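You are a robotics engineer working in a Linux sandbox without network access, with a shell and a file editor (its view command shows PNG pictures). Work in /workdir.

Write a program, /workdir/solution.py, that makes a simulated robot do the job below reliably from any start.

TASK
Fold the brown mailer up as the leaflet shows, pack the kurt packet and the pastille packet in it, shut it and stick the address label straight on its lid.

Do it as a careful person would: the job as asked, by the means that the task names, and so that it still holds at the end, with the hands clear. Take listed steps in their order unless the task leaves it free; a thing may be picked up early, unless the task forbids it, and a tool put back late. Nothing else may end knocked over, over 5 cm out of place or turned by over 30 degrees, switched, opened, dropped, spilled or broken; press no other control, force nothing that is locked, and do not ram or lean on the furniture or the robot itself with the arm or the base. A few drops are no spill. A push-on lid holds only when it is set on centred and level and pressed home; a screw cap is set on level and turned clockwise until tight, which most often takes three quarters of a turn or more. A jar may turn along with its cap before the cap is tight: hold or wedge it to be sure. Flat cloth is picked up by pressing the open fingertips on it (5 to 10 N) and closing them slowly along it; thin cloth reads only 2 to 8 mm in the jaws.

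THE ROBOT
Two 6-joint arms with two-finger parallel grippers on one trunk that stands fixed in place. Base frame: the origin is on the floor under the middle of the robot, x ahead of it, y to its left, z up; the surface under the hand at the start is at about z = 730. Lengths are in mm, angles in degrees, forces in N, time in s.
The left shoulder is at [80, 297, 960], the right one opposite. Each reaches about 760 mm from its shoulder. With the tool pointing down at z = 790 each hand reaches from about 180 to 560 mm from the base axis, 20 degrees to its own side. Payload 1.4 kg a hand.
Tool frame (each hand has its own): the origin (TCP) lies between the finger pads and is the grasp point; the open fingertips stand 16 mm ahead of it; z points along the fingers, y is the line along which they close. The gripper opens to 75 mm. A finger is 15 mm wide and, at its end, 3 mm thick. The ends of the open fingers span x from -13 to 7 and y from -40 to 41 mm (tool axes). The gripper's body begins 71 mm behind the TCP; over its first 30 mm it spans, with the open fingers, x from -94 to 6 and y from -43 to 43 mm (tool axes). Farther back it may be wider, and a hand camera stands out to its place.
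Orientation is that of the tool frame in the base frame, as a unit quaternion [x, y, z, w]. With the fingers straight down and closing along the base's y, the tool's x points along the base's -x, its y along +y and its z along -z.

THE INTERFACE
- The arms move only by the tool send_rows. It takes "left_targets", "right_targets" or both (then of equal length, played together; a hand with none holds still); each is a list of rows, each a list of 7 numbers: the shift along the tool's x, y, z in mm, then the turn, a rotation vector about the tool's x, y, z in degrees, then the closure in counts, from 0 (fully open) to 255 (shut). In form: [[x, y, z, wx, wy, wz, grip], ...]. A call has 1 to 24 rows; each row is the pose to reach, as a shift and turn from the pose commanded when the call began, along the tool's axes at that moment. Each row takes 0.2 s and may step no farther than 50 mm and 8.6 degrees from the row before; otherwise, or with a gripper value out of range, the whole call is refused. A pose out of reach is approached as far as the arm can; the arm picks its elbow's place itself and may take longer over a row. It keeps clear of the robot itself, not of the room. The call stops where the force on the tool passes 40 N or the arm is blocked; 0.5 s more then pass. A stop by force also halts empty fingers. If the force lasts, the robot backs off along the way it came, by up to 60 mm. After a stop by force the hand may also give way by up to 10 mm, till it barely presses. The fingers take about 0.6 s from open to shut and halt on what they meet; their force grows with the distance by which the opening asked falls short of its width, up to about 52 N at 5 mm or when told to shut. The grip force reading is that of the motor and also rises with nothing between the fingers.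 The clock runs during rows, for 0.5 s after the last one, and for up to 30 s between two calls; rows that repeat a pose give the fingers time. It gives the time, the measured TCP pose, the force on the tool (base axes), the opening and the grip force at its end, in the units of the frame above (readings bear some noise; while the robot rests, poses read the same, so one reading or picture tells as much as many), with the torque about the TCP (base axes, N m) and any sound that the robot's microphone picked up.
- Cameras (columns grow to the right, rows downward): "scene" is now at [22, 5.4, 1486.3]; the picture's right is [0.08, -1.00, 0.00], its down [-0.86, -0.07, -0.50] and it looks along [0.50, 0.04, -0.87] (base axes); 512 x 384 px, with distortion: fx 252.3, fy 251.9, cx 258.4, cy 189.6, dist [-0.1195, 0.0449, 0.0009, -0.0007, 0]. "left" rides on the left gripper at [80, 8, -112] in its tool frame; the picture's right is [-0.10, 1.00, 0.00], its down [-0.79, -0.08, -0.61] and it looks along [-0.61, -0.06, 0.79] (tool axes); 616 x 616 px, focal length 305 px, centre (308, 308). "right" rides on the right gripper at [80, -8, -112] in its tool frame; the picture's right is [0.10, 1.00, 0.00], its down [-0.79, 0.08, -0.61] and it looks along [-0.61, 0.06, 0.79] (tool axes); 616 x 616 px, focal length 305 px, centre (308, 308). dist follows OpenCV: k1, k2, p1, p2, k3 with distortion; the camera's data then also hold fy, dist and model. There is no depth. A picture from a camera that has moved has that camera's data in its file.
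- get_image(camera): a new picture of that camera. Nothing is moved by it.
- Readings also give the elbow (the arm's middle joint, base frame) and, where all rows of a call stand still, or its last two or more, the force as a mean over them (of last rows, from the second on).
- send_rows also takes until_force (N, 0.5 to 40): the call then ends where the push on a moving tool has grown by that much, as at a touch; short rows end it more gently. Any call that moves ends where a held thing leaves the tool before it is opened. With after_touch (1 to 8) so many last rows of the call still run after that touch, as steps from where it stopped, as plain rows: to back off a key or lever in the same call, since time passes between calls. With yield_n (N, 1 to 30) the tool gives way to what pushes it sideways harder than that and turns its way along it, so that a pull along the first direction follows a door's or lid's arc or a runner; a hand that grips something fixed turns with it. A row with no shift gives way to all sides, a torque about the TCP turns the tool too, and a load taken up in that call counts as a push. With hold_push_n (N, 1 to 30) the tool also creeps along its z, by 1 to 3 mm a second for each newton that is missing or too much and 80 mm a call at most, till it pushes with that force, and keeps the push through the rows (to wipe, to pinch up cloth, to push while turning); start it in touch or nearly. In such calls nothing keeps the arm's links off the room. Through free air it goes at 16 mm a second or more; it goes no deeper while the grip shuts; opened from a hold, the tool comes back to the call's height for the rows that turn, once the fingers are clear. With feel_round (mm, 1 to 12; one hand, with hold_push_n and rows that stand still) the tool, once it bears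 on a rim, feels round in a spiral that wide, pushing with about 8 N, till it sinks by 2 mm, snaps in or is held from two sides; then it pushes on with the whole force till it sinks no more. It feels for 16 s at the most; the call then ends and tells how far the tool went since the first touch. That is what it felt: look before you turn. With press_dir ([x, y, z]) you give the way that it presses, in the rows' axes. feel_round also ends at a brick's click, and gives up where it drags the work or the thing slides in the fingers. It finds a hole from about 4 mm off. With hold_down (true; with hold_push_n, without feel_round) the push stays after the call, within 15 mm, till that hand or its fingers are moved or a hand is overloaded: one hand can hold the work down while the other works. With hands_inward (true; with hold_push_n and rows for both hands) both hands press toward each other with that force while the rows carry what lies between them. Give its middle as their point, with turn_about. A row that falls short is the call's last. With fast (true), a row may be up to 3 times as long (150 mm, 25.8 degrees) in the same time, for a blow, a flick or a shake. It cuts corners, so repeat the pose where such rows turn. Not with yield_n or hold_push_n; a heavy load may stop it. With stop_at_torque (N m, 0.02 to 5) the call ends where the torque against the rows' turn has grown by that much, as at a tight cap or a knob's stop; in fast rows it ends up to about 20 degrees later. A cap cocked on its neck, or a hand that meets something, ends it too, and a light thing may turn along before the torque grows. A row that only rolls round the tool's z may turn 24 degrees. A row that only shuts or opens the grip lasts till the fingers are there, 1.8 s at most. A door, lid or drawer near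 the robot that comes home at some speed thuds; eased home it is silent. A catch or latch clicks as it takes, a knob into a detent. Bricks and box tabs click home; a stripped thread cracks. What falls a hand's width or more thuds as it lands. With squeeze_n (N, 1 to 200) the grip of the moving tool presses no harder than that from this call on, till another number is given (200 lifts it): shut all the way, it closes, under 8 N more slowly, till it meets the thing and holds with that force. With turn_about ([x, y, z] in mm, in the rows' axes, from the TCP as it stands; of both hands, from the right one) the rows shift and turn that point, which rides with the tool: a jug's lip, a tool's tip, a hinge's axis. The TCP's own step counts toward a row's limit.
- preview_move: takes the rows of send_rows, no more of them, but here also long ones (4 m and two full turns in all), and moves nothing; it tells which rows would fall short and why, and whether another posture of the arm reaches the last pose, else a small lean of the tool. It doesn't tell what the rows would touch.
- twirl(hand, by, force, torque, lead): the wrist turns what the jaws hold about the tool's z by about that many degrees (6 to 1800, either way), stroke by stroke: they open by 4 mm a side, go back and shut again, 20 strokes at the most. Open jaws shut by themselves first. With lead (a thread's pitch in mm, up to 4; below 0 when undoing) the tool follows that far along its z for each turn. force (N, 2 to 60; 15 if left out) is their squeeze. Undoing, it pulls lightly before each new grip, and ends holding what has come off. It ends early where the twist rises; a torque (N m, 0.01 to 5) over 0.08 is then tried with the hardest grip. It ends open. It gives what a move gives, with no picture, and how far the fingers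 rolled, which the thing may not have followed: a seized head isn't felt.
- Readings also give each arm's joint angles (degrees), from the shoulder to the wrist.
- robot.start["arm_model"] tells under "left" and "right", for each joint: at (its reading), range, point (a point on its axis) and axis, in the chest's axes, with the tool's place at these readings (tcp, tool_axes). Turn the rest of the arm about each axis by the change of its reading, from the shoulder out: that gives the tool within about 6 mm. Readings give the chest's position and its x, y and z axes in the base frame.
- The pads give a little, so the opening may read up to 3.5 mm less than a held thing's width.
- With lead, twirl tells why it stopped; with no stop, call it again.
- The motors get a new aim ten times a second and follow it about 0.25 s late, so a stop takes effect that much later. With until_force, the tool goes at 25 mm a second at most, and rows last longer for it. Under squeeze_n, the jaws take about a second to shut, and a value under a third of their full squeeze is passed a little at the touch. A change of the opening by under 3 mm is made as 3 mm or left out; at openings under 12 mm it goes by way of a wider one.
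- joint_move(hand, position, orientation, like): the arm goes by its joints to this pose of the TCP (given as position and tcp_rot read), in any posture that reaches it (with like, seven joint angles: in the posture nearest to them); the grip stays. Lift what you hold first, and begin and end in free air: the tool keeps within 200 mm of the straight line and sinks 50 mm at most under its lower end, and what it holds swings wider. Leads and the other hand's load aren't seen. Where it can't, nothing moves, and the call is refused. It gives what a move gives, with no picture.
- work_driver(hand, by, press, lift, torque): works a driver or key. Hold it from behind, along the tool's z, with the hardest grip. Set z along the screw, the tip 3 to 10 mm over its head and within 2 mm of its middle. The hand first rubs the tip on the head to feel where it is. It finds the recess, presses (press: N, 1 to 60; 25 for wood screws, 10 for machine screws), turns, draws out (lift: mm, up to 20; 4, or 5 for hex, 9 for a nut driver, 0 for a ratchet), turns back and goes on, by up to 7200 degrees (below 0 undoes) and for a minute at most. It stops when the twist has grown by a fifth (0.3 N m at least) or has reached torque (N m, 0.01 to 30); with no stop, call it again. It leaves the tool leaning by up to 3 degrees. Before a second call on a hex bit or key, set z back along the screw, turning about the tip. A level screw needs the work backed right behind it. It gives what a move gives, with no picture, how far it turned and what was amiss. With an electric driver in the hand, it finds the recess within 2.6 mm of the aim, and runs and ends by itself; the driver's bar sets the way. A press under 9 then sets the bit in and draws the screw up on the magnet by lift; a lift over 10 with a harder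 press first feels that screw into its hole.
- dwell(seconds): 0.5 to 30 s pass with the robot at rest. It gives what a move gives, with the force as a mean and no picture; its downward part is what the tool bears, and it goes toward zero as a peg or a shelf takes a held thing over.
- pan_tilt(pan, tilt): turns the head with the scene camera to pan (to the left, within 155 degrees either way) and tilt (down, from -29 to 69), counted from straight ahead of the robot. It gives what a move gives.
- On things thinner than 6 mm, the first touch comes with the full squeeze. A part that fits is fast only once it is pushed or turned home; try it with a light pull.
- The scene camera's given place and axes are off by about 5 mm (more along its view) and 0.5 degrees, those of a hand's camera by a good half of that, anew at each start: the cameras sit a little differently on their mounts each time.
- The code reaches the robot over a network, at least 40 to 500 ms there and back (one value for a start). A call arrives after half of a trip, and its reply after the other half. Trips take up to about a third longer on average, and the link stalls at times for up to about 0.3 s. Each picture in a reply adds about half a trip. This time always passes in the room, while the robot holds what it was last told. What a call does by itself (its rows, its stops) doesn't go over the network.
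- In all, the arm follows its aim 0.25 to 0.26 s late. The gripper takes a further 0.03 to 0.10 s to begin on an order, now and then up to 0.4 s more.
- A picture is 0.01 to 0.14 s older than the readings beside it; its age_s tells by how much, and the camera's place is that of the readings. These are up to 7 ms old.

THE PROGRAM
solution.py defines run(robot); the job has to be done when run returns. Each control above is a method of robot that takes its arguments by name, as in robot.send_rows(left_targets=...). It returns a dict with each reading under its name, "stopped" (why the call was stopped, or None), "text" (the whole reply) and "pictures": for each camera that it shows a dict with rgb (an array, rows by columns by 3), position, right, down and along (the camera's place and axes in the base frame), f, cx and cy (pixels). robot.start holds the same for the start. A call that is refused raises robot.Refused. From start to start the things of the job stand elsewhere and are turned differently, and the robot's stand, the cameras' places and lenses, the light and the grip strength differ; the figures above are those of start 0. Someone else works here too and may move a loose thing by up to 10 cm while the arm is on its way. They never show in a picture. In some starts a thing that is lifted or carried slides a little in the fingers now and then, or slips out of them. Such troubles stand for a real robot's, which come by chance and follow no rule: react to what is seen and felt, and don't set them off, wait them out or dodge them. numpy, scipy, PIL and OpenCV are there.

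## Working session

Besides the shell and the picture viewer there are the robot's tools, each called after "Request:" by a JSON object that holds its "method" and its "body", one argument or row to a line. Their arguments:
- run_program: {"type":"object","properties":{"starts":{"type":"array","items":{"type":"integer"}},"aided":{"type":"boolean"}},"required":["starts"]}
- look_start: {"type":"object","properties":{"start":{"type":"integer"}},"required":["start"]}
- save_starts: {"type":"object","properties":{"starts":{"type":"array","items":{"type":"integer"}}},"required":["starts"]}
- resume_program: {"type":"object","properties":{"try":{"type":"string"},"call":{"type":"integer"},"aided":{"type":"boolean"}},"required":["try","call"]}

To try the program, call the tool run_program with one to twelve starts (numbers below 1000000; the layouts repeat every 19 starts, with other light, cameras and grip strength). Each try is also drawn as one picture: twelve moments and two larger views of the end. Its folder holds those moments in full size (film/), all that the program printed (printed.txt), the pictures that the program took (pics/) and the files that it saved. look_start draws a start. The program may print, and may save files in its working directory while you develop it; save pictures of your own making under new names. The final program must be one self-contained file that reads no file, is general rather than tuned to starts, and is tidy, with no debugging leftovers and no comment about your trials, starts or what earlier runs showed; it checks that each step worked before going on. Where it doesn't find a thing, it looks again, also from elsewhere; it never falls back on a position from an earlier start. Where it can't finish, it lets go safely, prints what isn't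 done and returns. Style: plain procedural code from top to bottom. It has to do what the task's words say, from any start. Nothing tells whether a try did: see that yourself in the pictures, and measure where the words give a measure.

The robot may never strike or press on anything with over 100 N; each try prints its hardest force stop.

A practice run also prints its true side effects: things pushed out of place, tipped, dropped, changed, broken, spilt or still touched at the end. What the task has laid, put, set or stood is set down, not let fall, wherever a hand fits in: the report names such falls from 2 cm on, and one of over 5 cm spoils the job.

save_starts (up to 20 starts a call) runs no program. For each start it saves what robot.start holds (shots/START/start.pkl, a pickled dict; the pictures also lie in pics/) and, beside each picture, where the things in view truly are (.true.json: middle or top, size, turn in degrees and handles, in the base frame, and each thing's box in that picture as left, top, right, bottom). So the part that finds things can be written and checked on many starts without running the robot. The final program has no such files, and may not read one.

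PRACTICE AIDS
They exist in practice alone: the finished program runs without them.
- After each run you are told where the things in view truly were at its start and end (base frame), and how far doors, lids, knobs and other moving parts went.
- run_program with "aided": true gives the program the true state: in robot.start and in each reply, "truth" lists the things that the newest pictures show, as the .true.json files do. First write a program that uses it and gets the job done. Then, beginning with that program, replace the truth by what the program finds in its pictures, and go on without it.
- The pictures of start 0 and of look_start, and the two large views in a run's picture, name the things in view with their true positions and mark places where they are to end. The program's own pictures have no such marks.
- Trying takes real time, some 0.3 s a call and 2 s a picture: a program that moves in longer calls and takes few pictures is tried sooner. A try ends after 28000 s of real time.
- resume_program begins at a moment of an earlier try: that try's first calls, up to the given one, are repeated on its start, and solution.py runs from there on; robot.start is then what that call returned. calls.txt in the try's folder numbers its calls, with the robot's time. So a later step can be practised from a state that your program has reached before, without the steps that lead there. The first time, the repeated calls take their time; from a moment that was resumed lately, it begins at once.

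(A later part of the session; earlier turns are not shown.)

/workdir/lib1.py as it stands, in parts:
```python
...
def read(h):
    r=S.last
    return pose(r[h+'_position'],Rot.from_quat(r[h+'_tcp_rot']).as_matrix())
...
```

```bash
cd /workdir && cat src/a_arm.py
```

```text
"""Folds the brown mailer, packs the two packets, shuts it and sticks the label on its lid."""
import re
from types import SimpleNamespace

import cv2
import numpy as np
from scipy.ndimage import map_coordinates
from scipy.optimize import least_squares
from scipy.spatial import cKDTree
from scipy.spatial.transform import Rotation as Rot

S = SimpleNamespace()  # what the program knows of the robot and the room
TABLE = 730.0
UP = np.array([0.0, 0.0, 1.0])


class GiveUp(Exception):
    """A step could not be done."""


class Stopped(GiveUp):
    """The robot ended a move by itself."""


# ---------------------------------------------------------------- geometry

def vec(*v):
    return np.array(v, float)


def unit(v):
    return np.asarray(v, float) / np.linalg.norm(v)


def sin(a):
    return np.sin(np.radians(a))


def cos(a):
    return np.cos(np.radians(a))


def wrap(a, period=360.0):
    return (a + period / 2) % period - period / 2


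def rx(a):
    c, s = cos(a), sin(a)
    return np.array([[1, 0, 0], [0, c, -s], [0, s, c]])


def ry(a):
    c, s = cos(a), sin(a)
    return np.array([[c, 0, s], [0, 1, 0], [-s, 0, c]])


def rz(a):
    c, s = cos(a), sin(a)
    return np.array([[c, -s, 0], [s, c, 0], [0, 0, 1]])


def turn(rotvec):
    return Rot.from_rotvec(np.array(rotvec, float), degrees=True).as_matrix()


def turn_of(R):
    return Rot.from_matrix(R).as_rotvec(degrees=True)


def pose(p, R):
    T = np.eye(4)
    T[:3, :3], T[:3, 3] = R, p
    return T


def inverse(T):
    return pose(-T[:3, :3].T @ T[:3, 3], T[:3, :3].T)


def apply(T, P):
    return np.asarray(P, float) @ T[:3, :3].T + T[:3, 3]


def nudge(x, pivot=(0, 0, 0)):
    """A small turn x[:3] about the pivot, then a shift x[3:]."""
    R = turn(x[:3])
    return pose(pivot - R @ pivot + x[3:6], R)


def tool(z, y):
    """The tool's axes with the fingers along z, closing as nearly along y as can be."""
    z = unit(z)
    y = unit(y - z * (z @ y))
    return np.column_stack([np.cross(y, z), y, z])


def robust_fit(residuals, x, scales, plain):
    """Gauss-Newton steps that discount misses beyond each scale in turn, but for the last few, plain, ones."""
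    for scale in scales:
        r = residuals(x)
        J = np.column_stack([(residuals(x + d) - r) / 0.01 for d in 0.01 * np.eye(len(x))])
        step = np.zeros(len(x))
        for _ in range(6):
            weight = 1 / (1 + ((r + J @ step) / scale) ** 2)
            weight[len(r) - plain:] = 1
            step = -np.linalg.solve((J.T * weight) @ J + 1e-9 * np.eye(len(x)), (J.T * weight) @ r)
        x = x + step
    return x


DOWN = tool([0, 0, -1], [0, 1, 0])


# ---------------------------------------------------------------- the arms

SIDE = {'left': 1.0, 'right': -1.0}
OTHER = {'left': 'right', 'right': 'left'}
Q_LOW, Q_HIGH = vec(-148, -88, 22, -88, 2, -118), vec(173, 118, 175, 88, 178, 118)
UPPER_ARM, FOREARM, ELBOW_SET, WRIST = 264.0, 245.0, 60.0, 74.0
HAND, HAND_MASS = vec(44.2, 0, 166.4), vec(26, 0, 76)
PLAY = vec(0.35, 1.28, 1.02, 0.95, 0.95, 0.85)  # degrees by which friction holds a joint back
SAG = vec(0, 0.17, 0.22, 0, 0.15, 0)
STIFFNESS = vec(80, 80, 80, 10, 10, 10)  # N m per radian
FLEX = 0.08  # the gears give by this much more, unseen by the readings
DROOP = 0.00056  # degrees for each kg mm
TIP, PALM = vec(4.5, 0, 16), vec(5, 0, -71)


def shoulder(h):
    return vec(60, 300 * SIDE[h], 960)


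def reach_to(h, p):
    return np.linalg.norm((p - shoulder(h))[:2])


def chain(h, q):
    """The tool's pose as the robot reckons it, and a point on and the direction of each axis."""
    s = SIDE[h]
    R1 = rz(-s * q[0])
    R2 = R1 @ ry(q[1])
    R3 = R2 @ ry(q[2])
    R4 = R3 @ ry(q[3])
    R5 = R4 @ rx(-s * (q[4] - 90))
    R6 = R5 @ rz(-s * q[5])
    P = np.cumsum([shoulder(h), R1[:, 0] * 20, R2[:, 2] * UPPER_ARM, R3 @ [-ELBOW_SET, 0, FOREARM],
                   R4[:, 2] * WRIST, np.zeros(3)], axis=0)
    axes = np.array([-s * UP, R1[:, 1], R1[:, 1], R1[:, 1], -s * R4[:, 0], -s * R5[:, 2]])
    return pose(P[5] + R6 @ HAND, R6), P, axes


def plain_joints(h, T):
    """The joint angles that give this pose by the robot's own reckoning."""
    s, R = SIDE[h], T[:3, :3]
    w = T[:3, 3] - R @ HAND - shoulder(h)
    heading = np.degrees(np.arctan2(w[1], w[0]))
    M = rz(-heading) @ R
    side = -np.degrees(np.arcsin(np.clip(M[1, 2], -1, 1)))
    pitch = np.degrees(np.arctan2(M[0, 2], M[2, 2])) % 360
    N = (ry(pitch) @ rx(side)).T @ M
    roll = np.degrees(np.arctan2(N[1, 0], N[0, 0]))
    r, z = np.hypot(w[0], w[1]) - 20 - WRIST * sin(pitch), w[2] - WRIST * cos(pitch)
    fore = np.hypot(FOREARM, ELBOW_SET)
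    bend = np.arccos(np.clip((r * r + z * z - UPPER_ARM ** 2 - fore ** 2) / (2 * UPPER_ARM * fore), -1, 1))
    q2 = np.degrees(np.arctan2(r, z) - np.arctan2(fore * np.sin(bend), UPPER_ARM + fore * np.cos(bend)))
    q3 = np.degrees(bend + np.arctan2(ELBOW_SET, FOREARM))
    return vec(-s * heading, q2, q3, pitch - q2 - q3, 90 - s * side, -s * roll)


def droop(q):
    """Degrees by which the arm's own weight bends its gears."""
    elbow = UPPER_ARM * sin(q[1])
    wrist = FOREARM * sin(q[1] + q[2]) - ELBOW_SET * cos(q[1] + q[2])
    beyond = 2.1 * wrist + 145 * sin(q[1] + q[2] + q[3])
    pitch = q[1] + q[2] + q[3]
    hand = rx(90 - q[4]) @ rz(-q[5]) @ HAND_MASS
    levers = np.cross([(0, 1, 0), (-1, 0, 0), rx(90 - q[4]) @ -UP], [hand + WRIST * UP, hand, hand]) @ vec(sin(pitch), 0, -cos(pitch))
    return DROOP * np.r_[0, 3.3 * elbow + beyond, beyond, 10 * levers]


def tool_pose(h, q, err=None):
    """Where the tool truly is at these readings; err holds the joints' and the mount's errors."""
    err = S.err[h] if err is None else err
    return nudge(err[6:12], shoulder(h)) @ chain(h, q + droop(q) + err[:6])[0]


def joints_for(h, p, R, point=TIP):
    """The readings at which that point of the tool truly is at p, with the axes R."""
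    err = S.err[h]
    q = plain_joints(h, inverse(nudge(err[6:12], shoulder(h))) @ pose(p - R @ point, R)) - err[:6]
    return q - droop(q - droop(q))


def joint_margin(q):
    return min((q - Q_LOW).min(), (Q_HIGH - q).min())


def margin_of(h, w):
    return joint_margin(joints_for(h, w.p, w.R, TIP if w.point is None else w.point))


def joints(h):
    return np.delete(np.array(S.last[h + '_joint angles'], float), 2)


def give(h, arm):
    """Degrees by which each motor has to lead so that the tool bears the wanted force."""
    T, P, axes = chain(h, arm.aim + S.err[h][:6])
    return np.degrees(np.cross(axes, apply(T, arm.point) - P) @ arm.force / 1000 / STIFFNESS)


def true_joints(h):
    return joints(h) - FLEX * give(h, S.arm[h])


def where(h, point=None):
    return apply(tool_pose(h, true_joints(h)), S.arm[h].point if point is None else point)


def width(h):
    return S.last[h + '_gripper_width']


def counts(opening):
    return int(np.clip(round(255 * (1 - opening / 75)), 0, 255))


def balls(h, q, opening, err=None):
    """Balls (x, y, z, radius) that stand for the fingers (the first six), the hand and the forearm."""
    err = S.err[h] if err is None else err
    T, P, _ = chain(h, q + droop(q) + err[:6])
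    y = opening / 2
    hand = [(x, s * (y + dy), z, r) for x, dy, z, r in ((4, 1, 13, 3), (-5, 3, -8, 11), (-16, 4, -35, 18)) for s in (1, -1)]
    hand += [(x, 25 * s, -82, 21) for x in (-15, -73) for s in (1, -1)]
    hand += [(-44, 0, -115, 35), (-44, 0, -165, 35), (20, 0, -118, 14), (50, 0, -118, 14), (80, 0, -116, 24)]
    hand = np.array(hand, float)
    arm = [P[4], P[3]] + [P[2] + (P[3] - P[2]) * t for t in (0, 0.25, 0.5, 0.75)]
    middles = apply(nudge(err[6:12], shoulder(h)), np.vstack([apply(T, hand[:, :3]), arm]))
    return np.column_stack([middles, np.r_[hand[:, 3], [38] * len(arm)]])


def gap_to_block(B, low, high):
    return (np.linalg.norm(np.maximum(np.maximum(low - B[:, :3], B[:, :3] - high), 0), axis=1) - B[:, 3]).min()


def gap_to_stand(h, B):
    column = gap_to_block(B[:-5], shoulder(h) - (0, 0, 100), shoulder(h) + (0, 0, 40)) - 55
    return min(column, gap_to_block(B, vec(-300, -400, 805), vec(168, 400, 897)))


def gap_to_things(B):
    """From these balls to the feeder and to the foot of the leaflet."""
    return (np.hypot(on_map(S.clear, B), np.maximum(0, B[:, 2] - TABLE - 75)) - B[:, 3]).min()


def gap_between(A, B):
    return (np.linalg.norm(A[:, None, :3] - B[None, :, :3], axis=2) - A[:, None, 3] - B[None, :, 3]).min()


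def room(h, p, R, opening=0.0, point=TIP, others=None):
    """Millimetres to spare in this pose: to the joints' ends, the robot's stand, the table, other balls."""
    q = joints_for(h, p, R, point)
    B = balls(h, q, opening)
    spare = [4 * (joint_margin(q) - 3), gap_to_stand(h, B) - 20, 2 * ((B[6:, 2] - B[6:, 3]).min() - TABLE - 8), gap_to_things(B) - 7]
    return min(spare if others is None else spare + [gap_between(B, others) - 15])


def lean(heading, angle, roll=0.0):
    """A tool whose top leans by angle toward heading; at roll 0 the camera is on that side too."""
    return rz(heading + 180) @ ry(-angle) @ rz(roll) @ DOWN


def take_readings_as_aim(h):
    arm = S.arm[h]
    arm.aim, arm.lead, arm.force = joints(h), np.zeros(6), np.zeros(3)
    arm.sent = chain(h, arm.aim)[0]


def way(p, R, force=(0, 0, 0), opening=None, point=None, step=30.0, swing=6.0, hold=0):
    """A place for a point of the tool, the force to bear there, and mm and degrees a row."""
    return SimpleNamespace(p=np.array(p, float), R=R, force=np.array(force, float), opening=opening,
                           point=point, step=step, swing=swing, hold=hold)


def plan_rows(h, ways):
    """Aims that lead the soft joints by their friction and by the give under the force."""
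    arm, rows = SimpleNamespace(**vars(S.arm[h])), []
    for w in ways:
        arm.point = arm.point if w.point is None else np.array(w.point, float)
        arm.opening = arm.opening if w.opening is None else w.opening
        T = tool_pose(h, arm.aim)
        p0, R0, force0 = apply(T, arm.point), T[:3, :3], arm.force
        swing = turn_of(R0.T @ w.R)
        n = max(1, int(np.ceil(max(np.linalg.norm(w.p - p0) / w.step, np.linalg.norm(swing) / w.swing) - 1e-3)))
        for t in np.minimum(np.arange(1, n + w.hold + 1) / n, 1):
            q = joints_for(h, p0 + (w.p - p0) * t, R0 @ turn(swing * t), arm.point)
            arm.lead = np.clip(arm.lead + 6 * (q - arm.aim), -PLAY, PLAY)
            arm.aim, arm.force = q, force0 + (w.force - force0) * t
            arm.sent = chain(h, np.clip(q + arm.lead - SAG + (1 + FLEX) * give(h, arm), Q_LOW, Q_HIGH))[0]
            rows.append(SimpleNamespace(**vars(arm)))
    return rows


def go(ways, **options):
    """Moves the hands named in ways together; False if the robot stopped on the way."""
    plans = {h: plan_rows(h, w if isinstance(w, list) else [w]) for h, w in ways.items()}
    return play([{h: plan[min(i, len(plan) - 1)] for h, plan in plans.items()} for i in range(max(map(len, plans.values())))], **options)


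def play(aims, snaps=0, **options):
    """Sends aims in rows that are short enough; so many times it goes on where card has snapped away from the fingers."""
    hands, longest = list(aims[0]), 3 if options.get('fast') else 1
    rows = [{h: S.arm[h] for h in hands}]
    for after in aims:
        before = rows[-1]
        steps = {h: inverse(before[h].sent) @ after[h].sent for h in hands}
        parts = max(max(np.linalg.norm(D[:3, 3]) / 49, np.linalg.norm(turn_of(D[:3, :3])) / 8.4) for D in steps.values())
        parts = max(1, int(np.ceil(parts / longest)))
        for t in np.arange(1, parts + 1) / parts:
            rows.append({h: SimpleNamespace(**vars(after[h])) for h in hands})
            for h, D in steps.items():
                rows[-1][h].sent = before[h].sent @ pose(D[:3, 3] * t, turn(turn_of(D[:3, :3]) * t))
    for i in range(1, len(rows), 24):
        part, targets = rows[i:i + 24], {}
        for h in hands:
            steps = [inverse(S.arm[h].sent) @ row[h].sent for row in part]
            targets[h + '_targets'] = [D[:3, 3].tolist() + turn_of(D[:3, :3]).tolist() + [counts(row[h].opening)]
                                       for D, row in zip(steps, part)]
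        heard(S.robot.send_rows(**targets, **options))
        stop = re.search(r'stopped in row (\d+)', S.last['text'])
        done = min(int(stop[1]), len(part)) if stop else len(part)
        S.arm.update({h: SimpleNamespace(**vars(arm)) for h, arm in part[done - 1].items()})
        if S.last['stopped'] or 'out of reach' in S.last['text']:
            for h in SIDE:
                take_readings_as_aim(h)
                S.unsure.add(h)
            return snaps > 0 and 'left the tool' in S.last['text'] and play(rows[i + done - 1:], snaps - 1, **options)
    return True


def stay(h, **changes):
    """A way that keeps the hand's present aim."""
    arm = S.arm[h]
    T = tool_pose(h, arm.aim)
    return way(apply(T, arm.point), T[:3, :3], **{'force': arm.force, **changes})


def drawn_in(h, p, R, point=TIP):
    """That place, moved toward the shoulder till the elbow is well bent: a stretched arm swings and misreads forces."""
    nearer = p + np.arange(0, 200, 5)[:, None] * unit((shoulder(h) - p) * (1, 1, 0))
    return next((near for near in nearer if joints_for(h, near, R, point)[2] > 36), p)


def route(h, p, R, opening=None, point=TIP, over=0.0):
    """Long rows through free air: up to the height over, across with each joint turning the short way, down to p."""
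    T = tool_pose(h, S.arm[h].aim)
    start, end = (drawn_in(h, np.r_[v[:2], over], axes, point) if over > v[2] else v for v, axes in ((apply(T, point), T[:3, :3]), (p, R)))
    q0, q1 = joints_for(h, start, T[:3, :3], point), joints_for(h, end, R, point)
    swing = np.linalg.norm(turn_of(T[:3, :3].T @ R))
    n = 1 + int(np.ceil(max(np.linalg.norm(end - start) / 70, abs(q1 - q0).max() / 15, swing / 14)))
    ways = [way(start, T[:3, :3], point=point, step=45)] if over > apply(T, point)[2] + 1 else []
    for t in np.interp(np.arange(1, n + 1), [0, 1, n - 1, n], [0, 0.5, n - 1.5, n - 1]) / (n - 1) if n > 2 else (0.5, 1):
        place, axes = start + (end - start) * t, tool_pose(h, q0 + (q1 - q0) * t)[:3, :3]
        place = drawn_in(h, place, axes, point) if t < 1 else place
        place[0] += max(0, 25 - gap_to_stand(h, balls(h, joints_for(h, place, axes, point), 75))) * (t < 1)
        ways.append(way(place, axes, opening=opening, point=point, step=120, swing=22))
    return ways + [way(p, R, step=35)]


def fly(routes):
    """Takes hands along routes; one of two waits for the other where they would come too close."""
    if len(routes) == 2:
        bodies = {h: [balls(h, arm.aim, arm.opening) for arm in [S.arm[h]] + plan_rows(h, routes[h])] for h in SIDE}

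        def gap(choice):
            late, wait = choice
            A, B = bodies[late][:1] * wait + bodies[late], bodies[OTHER[late]]
            return min(30, *(gap_between(A[min(i, len(A) - 1)], B[min(i, len(B) - 1)]) for i in range(1, max(len(A), len(B))))) - wait / 2

        late, wait = max(((h, wait) for wait in (0, 2, 4, 7, 11) for h in SIDE), key=gap)
        routes = {**routes, late: [stay(late)] * wait + routes[late]}
    if not go(routes, fast=True):
        raise Stopped('an arm met something on its way')


def anchor():
    """After a stop, makes the robot's commanded poses known again; the hands must be in free air."""
    for h in sorted(S.unsure):
        arm = S.arm[h]
        T = chain(h, arm.aim)[0]
        try:
            heard(S.robot.joint_move(hand=h, position=T[:3, 3].tolist(), orientation=Rot.from_matrix(T[:3, :3]).as_quat().tolist(),
                                     like=np.insert(arm.aim, 2, 0).tolist()))
        except S.robot.Refused:
            continue
        arm.sent, arm.lead = T, np.zeros(6)
        S.unsure.discard(h)


def heard(reply):
    S.last = reply
    S.clicks += reply['text'].count('click')


def begin(robot):
    S.robot, S.last, S.unsure, S.clicks, S.handled, S.rounds = robot, robot.start, set(), 0, set(), []
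    S.err = {'left': np.zeros(18), 'right': np.zeros(18), 'scene': np.zeros(6)}
    S.mount = {h: inverse(pose(S.last[h + '_position'], Rot.from_quat(S.last[h + '_tcp_rot']).as_matrix()))
               @ given_pose(S.last['pictures'][h]) for h in SIDE}
    S.arm = {h: SimpleNamespace(point=TIP, opening=75.0) for h in SIDE}
    for h in SIDE:
        take_readings_as_aim(h)
```

```bash
cd /workdir && sed -n 1,200p src/f_drag.py && cat src/j_run.py && cat src/b_model.py
```

```text
# ---------------------------------------------------------------- making room and bringing the blank into place

def look(*guesses, holding=False, **spread):
    """Brings the mailer's state up to date. Each guess holds angles that may have come about; spread widens its place."""
    free = [name for guess in guesses for name in guess]
    free += [name for name, low in (('front', 4), ('back', 4), ('lid', 20)) if low < S.box[name] < 80]
    spread = {'x': 6, 'y': 6, 'yaw': 3, **{name: 2 if name == 'front' else 6 for name in free if name not in PLACE}, **spread}
    guesses = [{**S.box, **guess} for guess in guesses or [{}]]
    move({h: stay(h, hold=1) for h in SIDE})
    views = [take_view(name) for name in ('scene', 'left', 'right')]
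    S.box, share = fit_mailer(views, guesses, spread)
    if holding and share < 0.3:
        S.box = guesses[0]
    elif share < 0.55 and not holding:
        recover()
        views = [overview()]
        S.box, share = fit_mailer(views, guesses, spread)
        for found in filter(None, (find_mailer(views[0], guess) for guess in guesses)):
            box, better = fit_mailer(views, [found], spread)
            if better > share + 0.15:
                S.box, share = box, better
        if share < 0.35:
            raise GiveUp('the mailer is not where or as it should be')


def slanted(out, outward, backward=15.0):
    """A tool that closes along the level direction out and leans that way, and toward the robot, as does its camera."""
    ahead = np.cross(out, UP) * np.sign(out[1])
    return turn(np.cross(UP, out) * outward) @ turn(np.cross(ahead, UP) * backward) @ tool(-UP, np.cross(UP, ahead))


def touching(p, R):
    """Where the middle of the shut fingertips is when their lowest corner rests at the height of p."""
    return p - UP * min(R[2] @ (x, y, 17) for x in (-9, 7) for y in (-3, 3)) + UP * (R[2] @ TIP)


def own_side(h):
    return vec(0, SIDE[h], 0)


def pressing_tool(h, p):
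    """A tool for pressing on p that leans to its own side, where it grips best, and as far back as the reach needs."""
    ahead = p[0] - shoulder(h)[0]
    return slanted(own_side(h), np.interp(SIDE[h] * p[1], (200, 330), (40, 20)), np.interp(ahead, (220, 330, 420, 540), (0, 15, 15, 35)))


def drag(tracks, load, over=TABLE + 110):
    """Presses shut fingertips on the first point of each track and draws what is under them along it."""
    fly({h: route(h, P[0] + 22 * UP, pressing_tool(h, P[0]), opening=0, over=over) for h, P in tracks.items()})
    ways = {}
    for h, P in tracks.items():
        first, last = pressing_tool(h, P[0]), pressing_tool(h, P[-1])
        ways[h] = pin(P[0], first, load)
        P = np.array([touching(p, pressing_tool(h, p)) for p in P])
        ways[h] += [way(p, pressing_tool(h, p), load * (0.4 * (p - before) / max(4, np.linalg.norm(p - before)) - UP), step=50, swing=9)
                    for before, p in zip(P, P[1:])]
        ways[h] += [way(P[-1], last, ways[h][-1].force, hold=1), way(P[-1], last, -load / 3 * UP),
                    way(P[-1], last), way(P[-1] + 15 * UP, last), way(P[-1] + 95 * UP, last, step=45, hold=2)]
    move(ways)


def move(ways, **options):
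    if not go(ways, **options):
        raise Stopped('an arm met something')


def holds(h, thickness):
    return thickness * 0.75 - 1.6 < width(h) < thickness + 6


def check_grip(h, thickness):
    if not holds(h, thickness):
        raise Stopped('the %s hand missed its grip' % h)


def recover(first=None):
    """Lets go of the mailer and takes both hands up into free air; one goes first if it is named or if they hinder each other."""
    def away(h):
        now = stay(h)
        back = now.p - 50 * now.R[:, 2] * (now.p[2] < TABLE + 200)
        above = back + max(0, TABLE + 130 - back[2]) * UP + 25 * own_side(h)
        return [way(now.p, now.R, opening=max(20, S.arm[h].opening, width(h) + 8), hold=2)] + [
            way(drawn_in(h, p, now.R, S.arm[h].point), now.R, step=22) for p in (back, above)]

    if first:
        go({first: away(first)}, squeeze_n=200)
    if not go({h: away(h) for h in SIDE if h != first}, squeeze_n=200):
        for h in ('left', 'right', 'left'):
            go({h: away(h)})
    anchor()


def eased(length, step):
    """Shares of a way, row by row, that begin and end gently."""
    n = max(2, int(np.ceil(length / step)) + 1)
    return np.interp(np.arange(n + 1), [0, 1, n - 1, n], [0, 0.5, n - 1.5, n - 1]) / (n - 1) if n > 2 else vec(0, 0.5, 1)


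def outline(box, extra=()):
    """Points round the mailer in its own axes, with extra ones for the hands."""
    P = placed({**box, 'x': 0, 'y': 0, 'yaw': 0}, EDGE_PANEL[::5], EDGE_POINT[::5])[:, :2]
    return np.vstack([P, *extra])


def laid(P, places):
    """These points of the mailer in the room, for each place (x, y, yaw)."""
    x, y, yaw = np.moveaxis(np.asarray(places, float)[..., None], -2, 0)
    return np.stack([x + P[:, 0] * cos(yaw) - P[:, 1] * sin(yaw), y + P[:, 0] * sin(yaw) + P[:, 1] * cos(yaw)], -1)


def crowding(P, places):
    return (np.maximum(0, 25 - on_map(S.clear, laid(P, places)).min(-1)) / 5) ** 2


def best_place(P, wish, slack):
    """The place nearest to the wish at which these points of the mailer are clear of the feeder and the leaflet."""
    places = np.array(np.meshgrid(*[np.linspace(-2.5, 2.5, n) * s + w for n, s, w in zip((11, 21, 5), slack, wish)])).reshape(3, -1).T
    places = places[places[:, 0] > S.front + 105]
    return places[(crowding(P, places) + (((places - wish) / (np.array(slack) + 1e-6)) ** 2).sum(1)).argmin()]


def best_path(P, start, goal, share=1.0, held=False):
    """Places from start to goal, bowed out so that the mailer touches nothing; unless it is held, it may turn either way."""
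    t, middle, paths, costs = np.linspace(0, share, 25)[:, None], P.mean(0)[None], [], []
    a, b = laid(middle, start), laid(middle, goal)
    short = wrap(goal[2] - start[2])
    for swing in (short, short - 360 * np.sign(short))[:1 if held else 2]:
        yaw = start[2] + swing * t
        for bow in (np.mgrid[-10:11:10, -20:61:20] if held else np.mgrid[-100:101:20, -100:101:20]).reshape(2, -1).T:
            line = a + (b - a) * t + bow * np.sin(np.pi * t)
            path = np.hstack([line - laid(middle, np.hstack([0 * line, yaw]))[:, 0], yaw])
            paths.append(path)
            costs.append(crowding(P, path).max() + crowding(P, path).mean() + (bow ** 2).sum() / 3000 + abs(swing) / 15
                         + (max(0, S.front + 80 - line[:, 0].min()) / 10) ** 2)
    return paths[np.argmin(costs)]


def best_stroke(path):
    """Tracks for two fingertips on the blank that take it as far along the path as the arms allow."""
    spots = np.array([(x, y) for x in range(-180, 181, 20) for y in range(-80, 261, 20)
                      if abs(x) < 50 or abs(y) < 30 or (abs(x) < 110 and abs(y) < 90)], float)
    for n in range(len(path), 2, -1):
        P = laid(spots, path[:n])
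        length = np.linalg.norm(np.diff(P, axis=0), axis=2).sum(0)
        spare = {h: np.minimum.reduce([590 - r, r - 260, 2 * (P[..., 0] - max(S.front + 20, 250)), 0 * r + 4 * (190 - length)]).min(0)
                 for h in SIDE for r in [np.linalg.norm(P - shoulder(h)[:2], axis=2)]}
        apart = P[::3, :, None] - P[::3, None]
        span = np.linalg.norm(apart[0], axis=2)
        score = np.minimum.reduce([np.minimum(spare['left'][:, None], spare['right']) / 2, span - 200,
                                   np.minimum(apart[..., 1].min(0), P[-1, :, None, 1] - P[-1, :, 1]) - 130])
        for k in np.argsort(-score, axis=None)[:12]:
            if score.flat[k] < 0:
                break
            tracks = {h: np.insert(P[:, i], 2, TABLE + CARD, axis=1) for h, i in zip(SIDE, np.unravel_index(k, score.shape))}
            if all(room_for_both({h: (T[i], pressing_tool(h, T[i])) for h, T in tracks.items()}) > 0 for i in (0, n // 2, n - 1)):
                t = eased(max(np.linalg.norm(np.diff(T, axis=0), axis=1).sum() for T in tracks.values()), 22) * (n - 1)
                tracks = {h: np.column_stack([np.interp(t, np.arange(n), c) for c in T.T]) for h, T in tracks.items()}
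                return tracks, path[round(0.75 * (n - 1))]
    raise GiveUp('the mailer lies out of reach')


def room_for_both(poses):
    bodies = {h: balls(h, joints_for(h, p, R), 0) for h, (p, R) in poses.items()}
    return min(room(h, p, R, others=bodies[OTHER[h]]) for h, (p, R) in poses.items())


def place_of(box):
    return vec(*(box[n] for n in PLACE))


def is_at(goal, leeway=1.0):
    miss = place_of(S.box) - goal
    return np.hypot(*miss[:2]) < 15 * leeway and abs(wrap(miss[2])) < 5 * leeway


def drag_blank(goal):
    for _ in range(12):
        if is_at(goal):
            return
        beyond = vec(0, 0, np.clip(wrap(goal[2] - S.box['yaw']), -3, 3))
        tracks, reached = best_stroke(best_path(outline(S.box), place_of(S.box), goal + beyond, 1.15))
        try:
            drag(tracks, 6)
        except Stopped:
            recover()
        S.box.update(zip(PLACE, reached))
        look(x=20, y=20, yaw=10)
    if not is_at(goal, 2):
        raise GiveUp('the blank would not slide into place')


def plan_places():
    """Where the mailer is to lie for its front and back, and for the rest; and the points that it sweeps on its way."""
    flat = outline(S.box)
    walled = outline({**S.box, 'front': 75, 'back': 75})
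    S.first_place = best_place(outline(S.box, [(x, -215) for x in (-10, 50, 110)]), (410, -15, -4), (20, 50, 6))
    hand = np.array([(250, -140), (250, -80), (300, -80), (325, -30), (330, 10), (325, 50)])
    S.place_for = {'right': best_place(np.vstack([walled, hand]), (436, 50, -90), (8, 60, 0)),


# ---------------------------------------------------------------- the job

def attempt(step, outcomes, least, tries=3, **spread):
    """Does a step till a look shows that no angle is less than its least; outcomes holds the angles that it may leave."""
    for _ in range(tries):
        before = {name: S.box[name] for name in outcomes[0]}
        try:
            step()
        except Stopped:
            recover()
        look(*outcomes, before, **spread)
        if all(S.box[name] >= angle for name, angle in least.items()):
            return True
    return False


def insist(done, trouble):
    if not done:
        raise GiveUp(trouble)


def front_wall_up():
    for least in (52, 62, 68):
        lift_lid_end(least)
        if attempt(raise_front, [{'front': 68}], {'front': 55}, 1 + (least == 68), front=6, lid=3):
            return
    raise GiveUp('the front wall stays down')


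def back_wall_up():
    insist(attempt(stand_lid_up, [{'back': 38, 'lid': 5}], {'back': 26}, tuck=2), 'the lid stays down')
    insist(attempt(raise_back, [{'back': 47, 'lid': 2}], {'back': 39}, tuck=2) or S.box['back'] > 33, 'the back wall stays down')


def ears_and_side_up(h):
    ears, outer = [h + ' front ear', h + ' back ear'], h + ' outer'
    outcomes = [{**dict(zip(ears, angles)), 'front': 52, 'back': 34} for angles in ((87, 87), (87, 0), (0, 87))]
    insist(attempt(lambda: fold_ears(h), outcomes, dict.fromkeys(ears, 74), 5) or min(S.box[ear] for ear in ears) > 60, 'an ear stays out')
    S.box.update(dict.fromkeys(ears, 87))
    if h == 'right' and abs(S.place_for['ears'][1] - S.place_for[h][1]) > 10:
        bring_to('left', S.place_for[h])
    insist(attempt(lambda: raise_side(h), [{outer: 39, 'front': 68, 'back': 39}], {outer: 24}, x=8, y=8), 'a side wall stays down')


def lock(h, tries):
    """Rolls a side wall over, by one try after another, till it stands by itself; then presses its tabs home."""
    names = [h + ' outer', h + ' top', h + ' inner', 'front', 'back']
    rolled, sprung = (90, 85, 93, 87, 89), (50, 33, 70, 68, 42) if h == 'left' else (50, 33, 70, 87, 89)
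    stands = False
    for step in tries:
        before, again = [S.box[name] for name in names], stands
        try:
            seat_tabs(h) if again else step()
        except Stopped:
            recover(h)
        look(*(dict(zip(names, angles)) for angles in (rolled, sprung, before)), x=8, y=8, yaw=4)
        stands = S.box[h + ' outer'] > 80
        if stands and again:
            S.box.update(zip(names, rolled))
            return
    raise GiveUp('a side wall would not lock')


def wings_in():
    square_up(PACKING_PLACE)
    names = ['left wing', 'right wing', 'lid', 'tuck']
    outcomes = [dict(zip(names, angles)) for angles in ((87, 87, 43, 1), (55, 55, 10, 0))]
    insist(attempt(lambda: (fold_wings(), draw_lid_down()), outcomes, dict(zip(names, (70, 70, 28))), x=8, y=8, yaw=4),
           'the wings are not between the walls')
    S.box.update(dict.fromkeys(names[:2], 87))


def lid_shut():
    inside, outside, spread = {'lid': 76, 'tuck': 100}, {'lid': 64, 'tuck': 52}, {'x': 8, 'y': 8, 'yaw': 4}
    for _ in range(16):
        square_up(SHUTTING_PLACE)
        lid, tuck = S.box['lid'], S.box['tuck']
        if lid > 82 or lid + tuck > 152:
            if attempt(press_home, [{'lid': 90, 'tuck': 89}, outside], {'lid': 84}, 1, **spread):
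                S.box.update(lid=90, tuck=89)
                return
        elif lid < 30:
            wings_in()
        elif tuck < (25 if lid > 57 else 12):
            attempt(bend_tuck, [{'lid': 43, 'tuck': 22}], {}, 1, **spread)
        elif lid > 57:
            attempt(lift_lid, [{'lid': 42, 'tuck': tuck}], {}, 1, **spread)
        elif tuck < 40:
            attempt(curl_tuck, [{'lid': 46, 'tuck': 49}, {'lid': 62, 'tuck': tuck}], {}, 1, **spread)
        else:
            attempt(tuck_in, [inside, outside], {}, 1, **spread)
    raise GiveUp('the lid would not shut')


def label_on():
    for _ in range(4):
        if 'label' in S.handled:
            fly({h: ready(h) for h in SIDE})
            look(x=8, y=8)
            if label_shows():
                press_label()
                return
        square_up(PACKING_PLACE)
        grip = take_label()
        look(holding=True)
        S.handled.add('label')
        lay_label(grip)
    raise GiveUp('the label could not be taken')


def hands_clear():
    fly({h: rest(h) for h in SIDE})
    insist(label_shows(), 'the label is not on the lid')


STAGES = (('laying the blank ready', get_ready),
          ('raising the front wall', front_wall_up),
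          ('raising the back wall', back_wall_up),
          ('turning the mailer', carry_round),
          ('folding the right ears and side', lambda: ears_and_side_up('right')),
          ('sliding the mailer over', lambda: bring_to('right', S.place_for['left'])),
          ('folding the left ears and side', lambda: ears_and_side_up('left')),
          ('locking the left side', lambda: lock('left', [lock_left_side, lambda: lock_left_side(87, 8)] * 3)),
          ('locking the right side', lambda: lock('right', [lock_right_side] * 6)),
          ('packing', pack_both),
          ('folding the wings', wings_in),
          ('folding the tuck and shutting the lid', lid_shut),
          ('sticking the label on', label_on),
          ('the last check', hands_clear))


def do(stage):
    """Begins a stage anew where the robot stopped in it."""
    for _ in range(3):
        try:
            stage()
            return anchor()
        except Stopped:
            recover()
    raise GiveUp('an arm keeps meeting something')


def run(robot):
    begin(robot)
    for k, (name, stage) in enumerate(STAGES):
        try:
            do(stage)
        except (GiveUp, robot.Refused, ValueError) as trouble:
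            print('Gave up: %s. Not done: %s.' % (trouble, ', '.join(undone for undone, _ in STAGES[k:])))
            recover()
            return
        print('%.0f s, done: %s' % (S.last['time_s'], name))
    print('The mailer is folded, packed, shut and labelled.')

# ---------------------------------------------------------------- the mailer's shape
# Its own axes: x to its right, y from the front wall to the lid, origin under the base's middle.

def arc(x, y, radius, start, end, n):
    return [(x + radius * cos(a), y + radius * sin(a)) for a in np.linspace(start, end, n)]


def blank_panels():
    """For each panel: its parent, a point of its crease, the way it points and its outline when flat."""
    panels = {
        'base': (None, (0, 0), (0, 0), [(-98, -64), (98, -64), (98, 64), (-98, 64)]),
        'front': ('base', (0, -64), (0, -1),
                  [(-95, -64), (-95, -126.3)] + arc(0, -126.3, 11, 180, 0, 5) + [(95, -126.3), (95, -64)]),
        'back': ('base', (0, 64), (0, 1), [(-95, 64), (95, 64), (95, 127), (-95, 127)]),
        'lid': ('back', (0, 127), (0, 1), [(-87, 127), (87, 127), (87, 251.6), (-87, 251.6)]),
        'tuck': ('lid', (0, 251.6), (0, 1),
                 [(-83.3, 251.6), (83.3, 251.6)] + arc(61.3, 286, 22, 0, 90, 4) + arc(-61.3, 286, 22, 90, 180, 4))}
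    ear = [(95, 66.5), (152, 67.5), (155.3, 70.5), (155.3, 109), (132, 122.5), (95, 125)]
    wing = [(87, 129), (97, 131), (105, 134.5), (113, 140), (122, 149), (131, 163), (141.3, 181), (141.3, 225.5), (87, 245)]
    inner = [(168.2, -61), (229.3, -58.5), (229.3, -44), (231.5, -43), (231.5, -24.5), (229.3, -23.5)]
    inner += [(x, -y) for x, y in reversed(inner)]
    for side, s in ACROSS.items():
        for name, parent, crease, outline in (
                ('front ear', 'front', 95, [(x, -y) for x, y in ear]), ('back ear', 'back', 95, ear),
                ('wing', 'lid', 87, wing),
                ('outer', 'base', 98.2, [(98.2, -65.3), (161.2, -65.3), (161.2, 65.3), (98.2, 65.3)]),
                ('top', side + ' outer', 161.2, [(161.2, -61.5), (168.2, -61.5), (168.2, 61.5), (161.2, 61.5)]),
                ('inner', side + ' top', 168.2, inner)):
            panels[side + ' ' + name] = (parent, (s * crease, 0), (s, 0), [(s * x, y) for x, y in outline])
    return {name: SimpleNamespace(parent=parent, crease=vec(*crease, CARD / 2), out=vec(*out, 0), outline=np.array(outline, float))
            for name, (parent, crease, out, outline) in panels.items()}


ACROSS = {'left': -1.0, 'right': 1.0}
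CARD = 3.0
PANELS = blank_panels()
PLACE = ('x', 'y', 'yaw')
PACKING_PLACE, SHUTTING_PLACE = vec(463, 40, -90), vec(448, 52, -82)


def frames(box):
    """For each panel, the pose that takes its flat points to where they are in the room."""
    poses = {'base': pose([box['x'], box['y'], TABLE], rz(box['yaw']))}
    for name, panel in PANELS.items():
        if panel.parent:
            R = ry(-panel.out[0] * box[name]) if panel.out[0] else rx(panel.out[1] * box[name])
            poses[name] = poses[panel.parent] @ pose(panel.crease - R @ panel.crease, R)
    return poses


def on_panel(name, p, **angles):
    return apply(frames({**S.box, **angles})[name], p)


def at(x, y, z):
    return on_panel('base', (x, y, z))


def along(x, y, z):
    return rz(S.box['yaw']) @ vec(x, y, z)


def outline_points():
    """Points along each panel's outline: the panel's number, the point, the outline's direction."""
    rows = []
    for k, panel in enumerate(PANELS.values()):
        for a, b in zip(panel.outline, np.roll(panel.outline, -1, 0)):
            length = np.linalg.norm(b - a)
            if length > 6:
                rows += [(k, *(a + (b - a) * t / length), *((b - a) / length))
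                         for t in np.linspace(3, length - 3, max(1, int(length / 5)))]
    rows = np.array(rows)
    return rows[:, 0].astype(int), np.insert(rows[:, 1:3], 2, 0, axis=1), np.insert(rows[:, 3:5], 2, 0, axis=1)


EDGE_PANEL, EDGE_POINT, EDGE_WAY = outline_points()
SLABS = [np.array([np.insert(p.outline, 2, z, axis=1) for z in (0, CARD)]) for p in PANELS.values()]


def placed(box, panel, P):
    """Flat points, each with its panel's number, taken to the room."""
    T = np.array(list(frames(box).values()))[panel]
    return np.einsum('nij,nj->ni', T[:, :3, :3], P) + T[:, :3, 3]
```

```bash
cd /workdir && ls v | tail -20; ls runs | sed 's/_start.*//' | uniq -c | tail -8; for f in a_arm d_calib f_drag g_fold j_run; do diff v/src_076/$f.py src/$f.py | cut -c1-200 | grep -v '^[0-9,]*[acd][0-9,]*$' | head -0; done; python3 - <<'E'
import ast,sys
def funcs(d):
    import glob
    out={}
    for f in sorted(glob.glob(d+'/[a-y]_*.py')):
        for n in ast.parse(open(f).read()).body:
            if isinstance(n,ast.FunctionDef):
                if n.body and isinstance(n.body[0],ast.Expr) and isinstance(n.body[0].value,ast.Constant): n.body=n.body[1:]
                out[n.name]=ast.unparse(n)
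    return out
A,B=funcs('v/src_076'),funcs('src')
import difflib
for k in B:
    if k in A and A[k]!=B[k]:
        if k in('hold_ends','roll_over','lock_side','lock_left_side','take_front','raise_side','side_ways','look','ears_and_side_up','lock','bring_to','slide_to','take_view','heard','play','go','plan_rows','front_grip','leave_front','plan_places','get_ready','raise_back','stand_lid_up','fold_ears','ear_ways','do'):
            print('##',k)
            for l in difflib.unified_diff(A[k].split('\n'),B[k].split('\n'),n=0,lineterm=''):
                if l[0] in '+-' and l[:3] not in('+++','---'): print(l[:230])
        else: print('## changed',k)
print('gone',set(A)-set(B),'new',set(B)-set(A))
E
```

```text
survey37.pkl
t.jpg
t1.py
t2.py
t3.py
t4.py
t5.py
t6.py
t7.py
t8.py
th5.py
th6.py
th7.py
th8.py
th9.py
tips.png
tips.py
tips2.py
tuck3.py
tuck4.py
     12 071
      1 072
      1 073
     12 074
     12 075
     12 076
     12 077
     12 078
## changed take_readings_as_aim
## plan_rows
-            if joint_margin(q) < 0:
-                say('beyond reach', h, caller(), w.p.round(), q.round())
-            arm.sent = chain(h, np.clip(q + arm.lead + arm.trim - SAG + (1 + FLEX) * give(h, arm), Q_LOW, Q_HIGH))[0]
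+            arm.sent = chain(h, np.clip(q + arm.lead - SAG + (1 + FLEX) * give(h, arm), Q_LOW, Q_HIGH))[0]
## changed anchor
## heard
-    note(reply)
## changed begin
## take_view
-    picture, q = (get_picture(name), {h: true_joints(h) for h in SIDE})
+    picture, q = (S.robot.get_image(camera=name)['pictures'][name], {h: true_joints(h) for h in SIDE})
## changed fit_mailer
## changed calibrate
## changed working_poses
## changed calibration_round
## changed find_thing
## look
-    seen(views, spread, share)
-        seen(views, spread, share)
-            say('  search', place_of(box), better)
## changed recover
## changed best_stroke
## changed drag_blank
## changed seek
## changed shove
## get_ready
-    calibrate_on_blank(far_poses)
+    calibrate_from_afar()
-    say('places', S.first_place, S.place_for)
+    calibrate_from_near()
-    calibrate_on_blank(working_poses)
-    set_gauge()
-    drag_blank(S.first_place)
## changed pin
## changed pry_tuck
## changed raise_front
## front_grip
-    return (apply(frames(box)['front'], (x * ACROSS[h], -104, CARD / 2)), rz(box['yaw']) @ rx(85 - angle) @ rz(90 - 90 * SIDE[h]) @ ry(-23) @ DOWN)
+    R = rz(box['yaw']) @ rx(85 - angle) @ rz(90 - 90 * SIDE[h]) @ ry(-23) @ DOWN
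+    return (apply(frames(box)['front'], (x * ACROSS[h], -104, CARD / 2)), R)
## ear_ways
-        ways.append(way(np.maximum(pushing(p, R, T[:3, 2]), touching(vec(p[0], p[1], TABLE + 7), R) * UP - (999, 999, 0)), R, push * T[:3, 2] * (1, 1, back)))
+        p += back * 49 * (1 - cos(min(a, 0))) * out
+        tip = pushing(p, R, T[:3, 2])
+        tip[2] = max(tip[2], touching(vec(0, 0, TABLE + 7), R)[2])
+        ways.append(way(tip, R, push * T[:3, 2] * (1, 1, back)))
## fold_ears
-        S.ears = getattr(S, 'ears', 0) + (h == 'right' and wall == 'front')
-        S.trace = 2 * (S.ears == 2 and wall == 'front' and (h == 'right'))
-        S.trace = 0
## hold_ends
-def hold_ends(h):
+def hold_ends(h, angle, load):
-    move({h: [on_ear(start, 4)] + [on_ear(a, 8) for a in np.linspace(start, 92, 8)] + [on_ear(92, 10, hold=2)]}, snaps=1)
-    say('  ends', pushed_back.round(), where(h)[2] - stay(h).p[2])
-    fine(other, 'ends')
+    move({h: [on_ear(start, 4)] + [on_ear(a, 0.8 * load) for a in np.linspace(start, angle, 8)] + [on_ear(angle, load, hold=2)]}, snaps=1)
## roll_over
-    fine(h, 'roll')
## changed drop_tabs
## changed seat_tabs
## changed square_up
## lock_left_side
-def lock_left_side():
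-    hold_ends('right')
-    S.only = '^[FB]|^[oit]L'
-    brief('held')
+def lock_left_side(angle=92, load=10):
+    if not is_at(S.place_for['left'], 2):
+        bring_to('right', S.place_for['left'])
+    hold_ends('right', angle, load)
## changed take_packet
## changed put_packet
## changed pack_both
## changed take_tuck
## changed backed
## changed bend_tuck
## changed curl_tuck
## changed tuck_in
## changed lift_lid
## changed take_label
## changed lay_label
## changed label_shows
## changed attempt
## ears_and_side_up
-    insist(attempt(lambda: fold_ears(h), outcomes, dict.fromkeys(ears, 74)) or min((S.box[ear] for ear in ears)) > 60, 'an ear stays out')
+    insist(attempt(lambda: fold_ears(h), outcomes, dict.fromkeys(ears, 74), 5) or min((S.box[ear] for ear in ears)) > 60, 'an ear stays out')
## lock
-def lock(h, step):
+def lock(h, tries):
-    for _ in range(6):
+    for step in tries:
-        except Stopped as e:
-            recover()
-            say('  FAILED', e)
+        except Stopped:
+            recover(h)
-        if not stands:
-            say('  FAILED lock')
## changed lid_shut
## changed label_on
## changed hands_clear
## do
-    try:
-        stage()
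-    except Stopped as e:
-        recover()
-        say('  FAILED stage', e)
-        stage()
-    anchor()
+    for _ in range(3):
+        try:
+            stage()
+            return anchor()
+        except Stopped:
+            recover()
+    raise GiveUp('an arm keeps meeting something')
## changed run
gone {'calibrate_on_blank', 'settle', 'wings_and_tuck'} new {'draw_lid_down', 'wings_in', 'free_length', 'tuck_reach', 'calibrate_from_near', 'calibrate_from_afar'}
```

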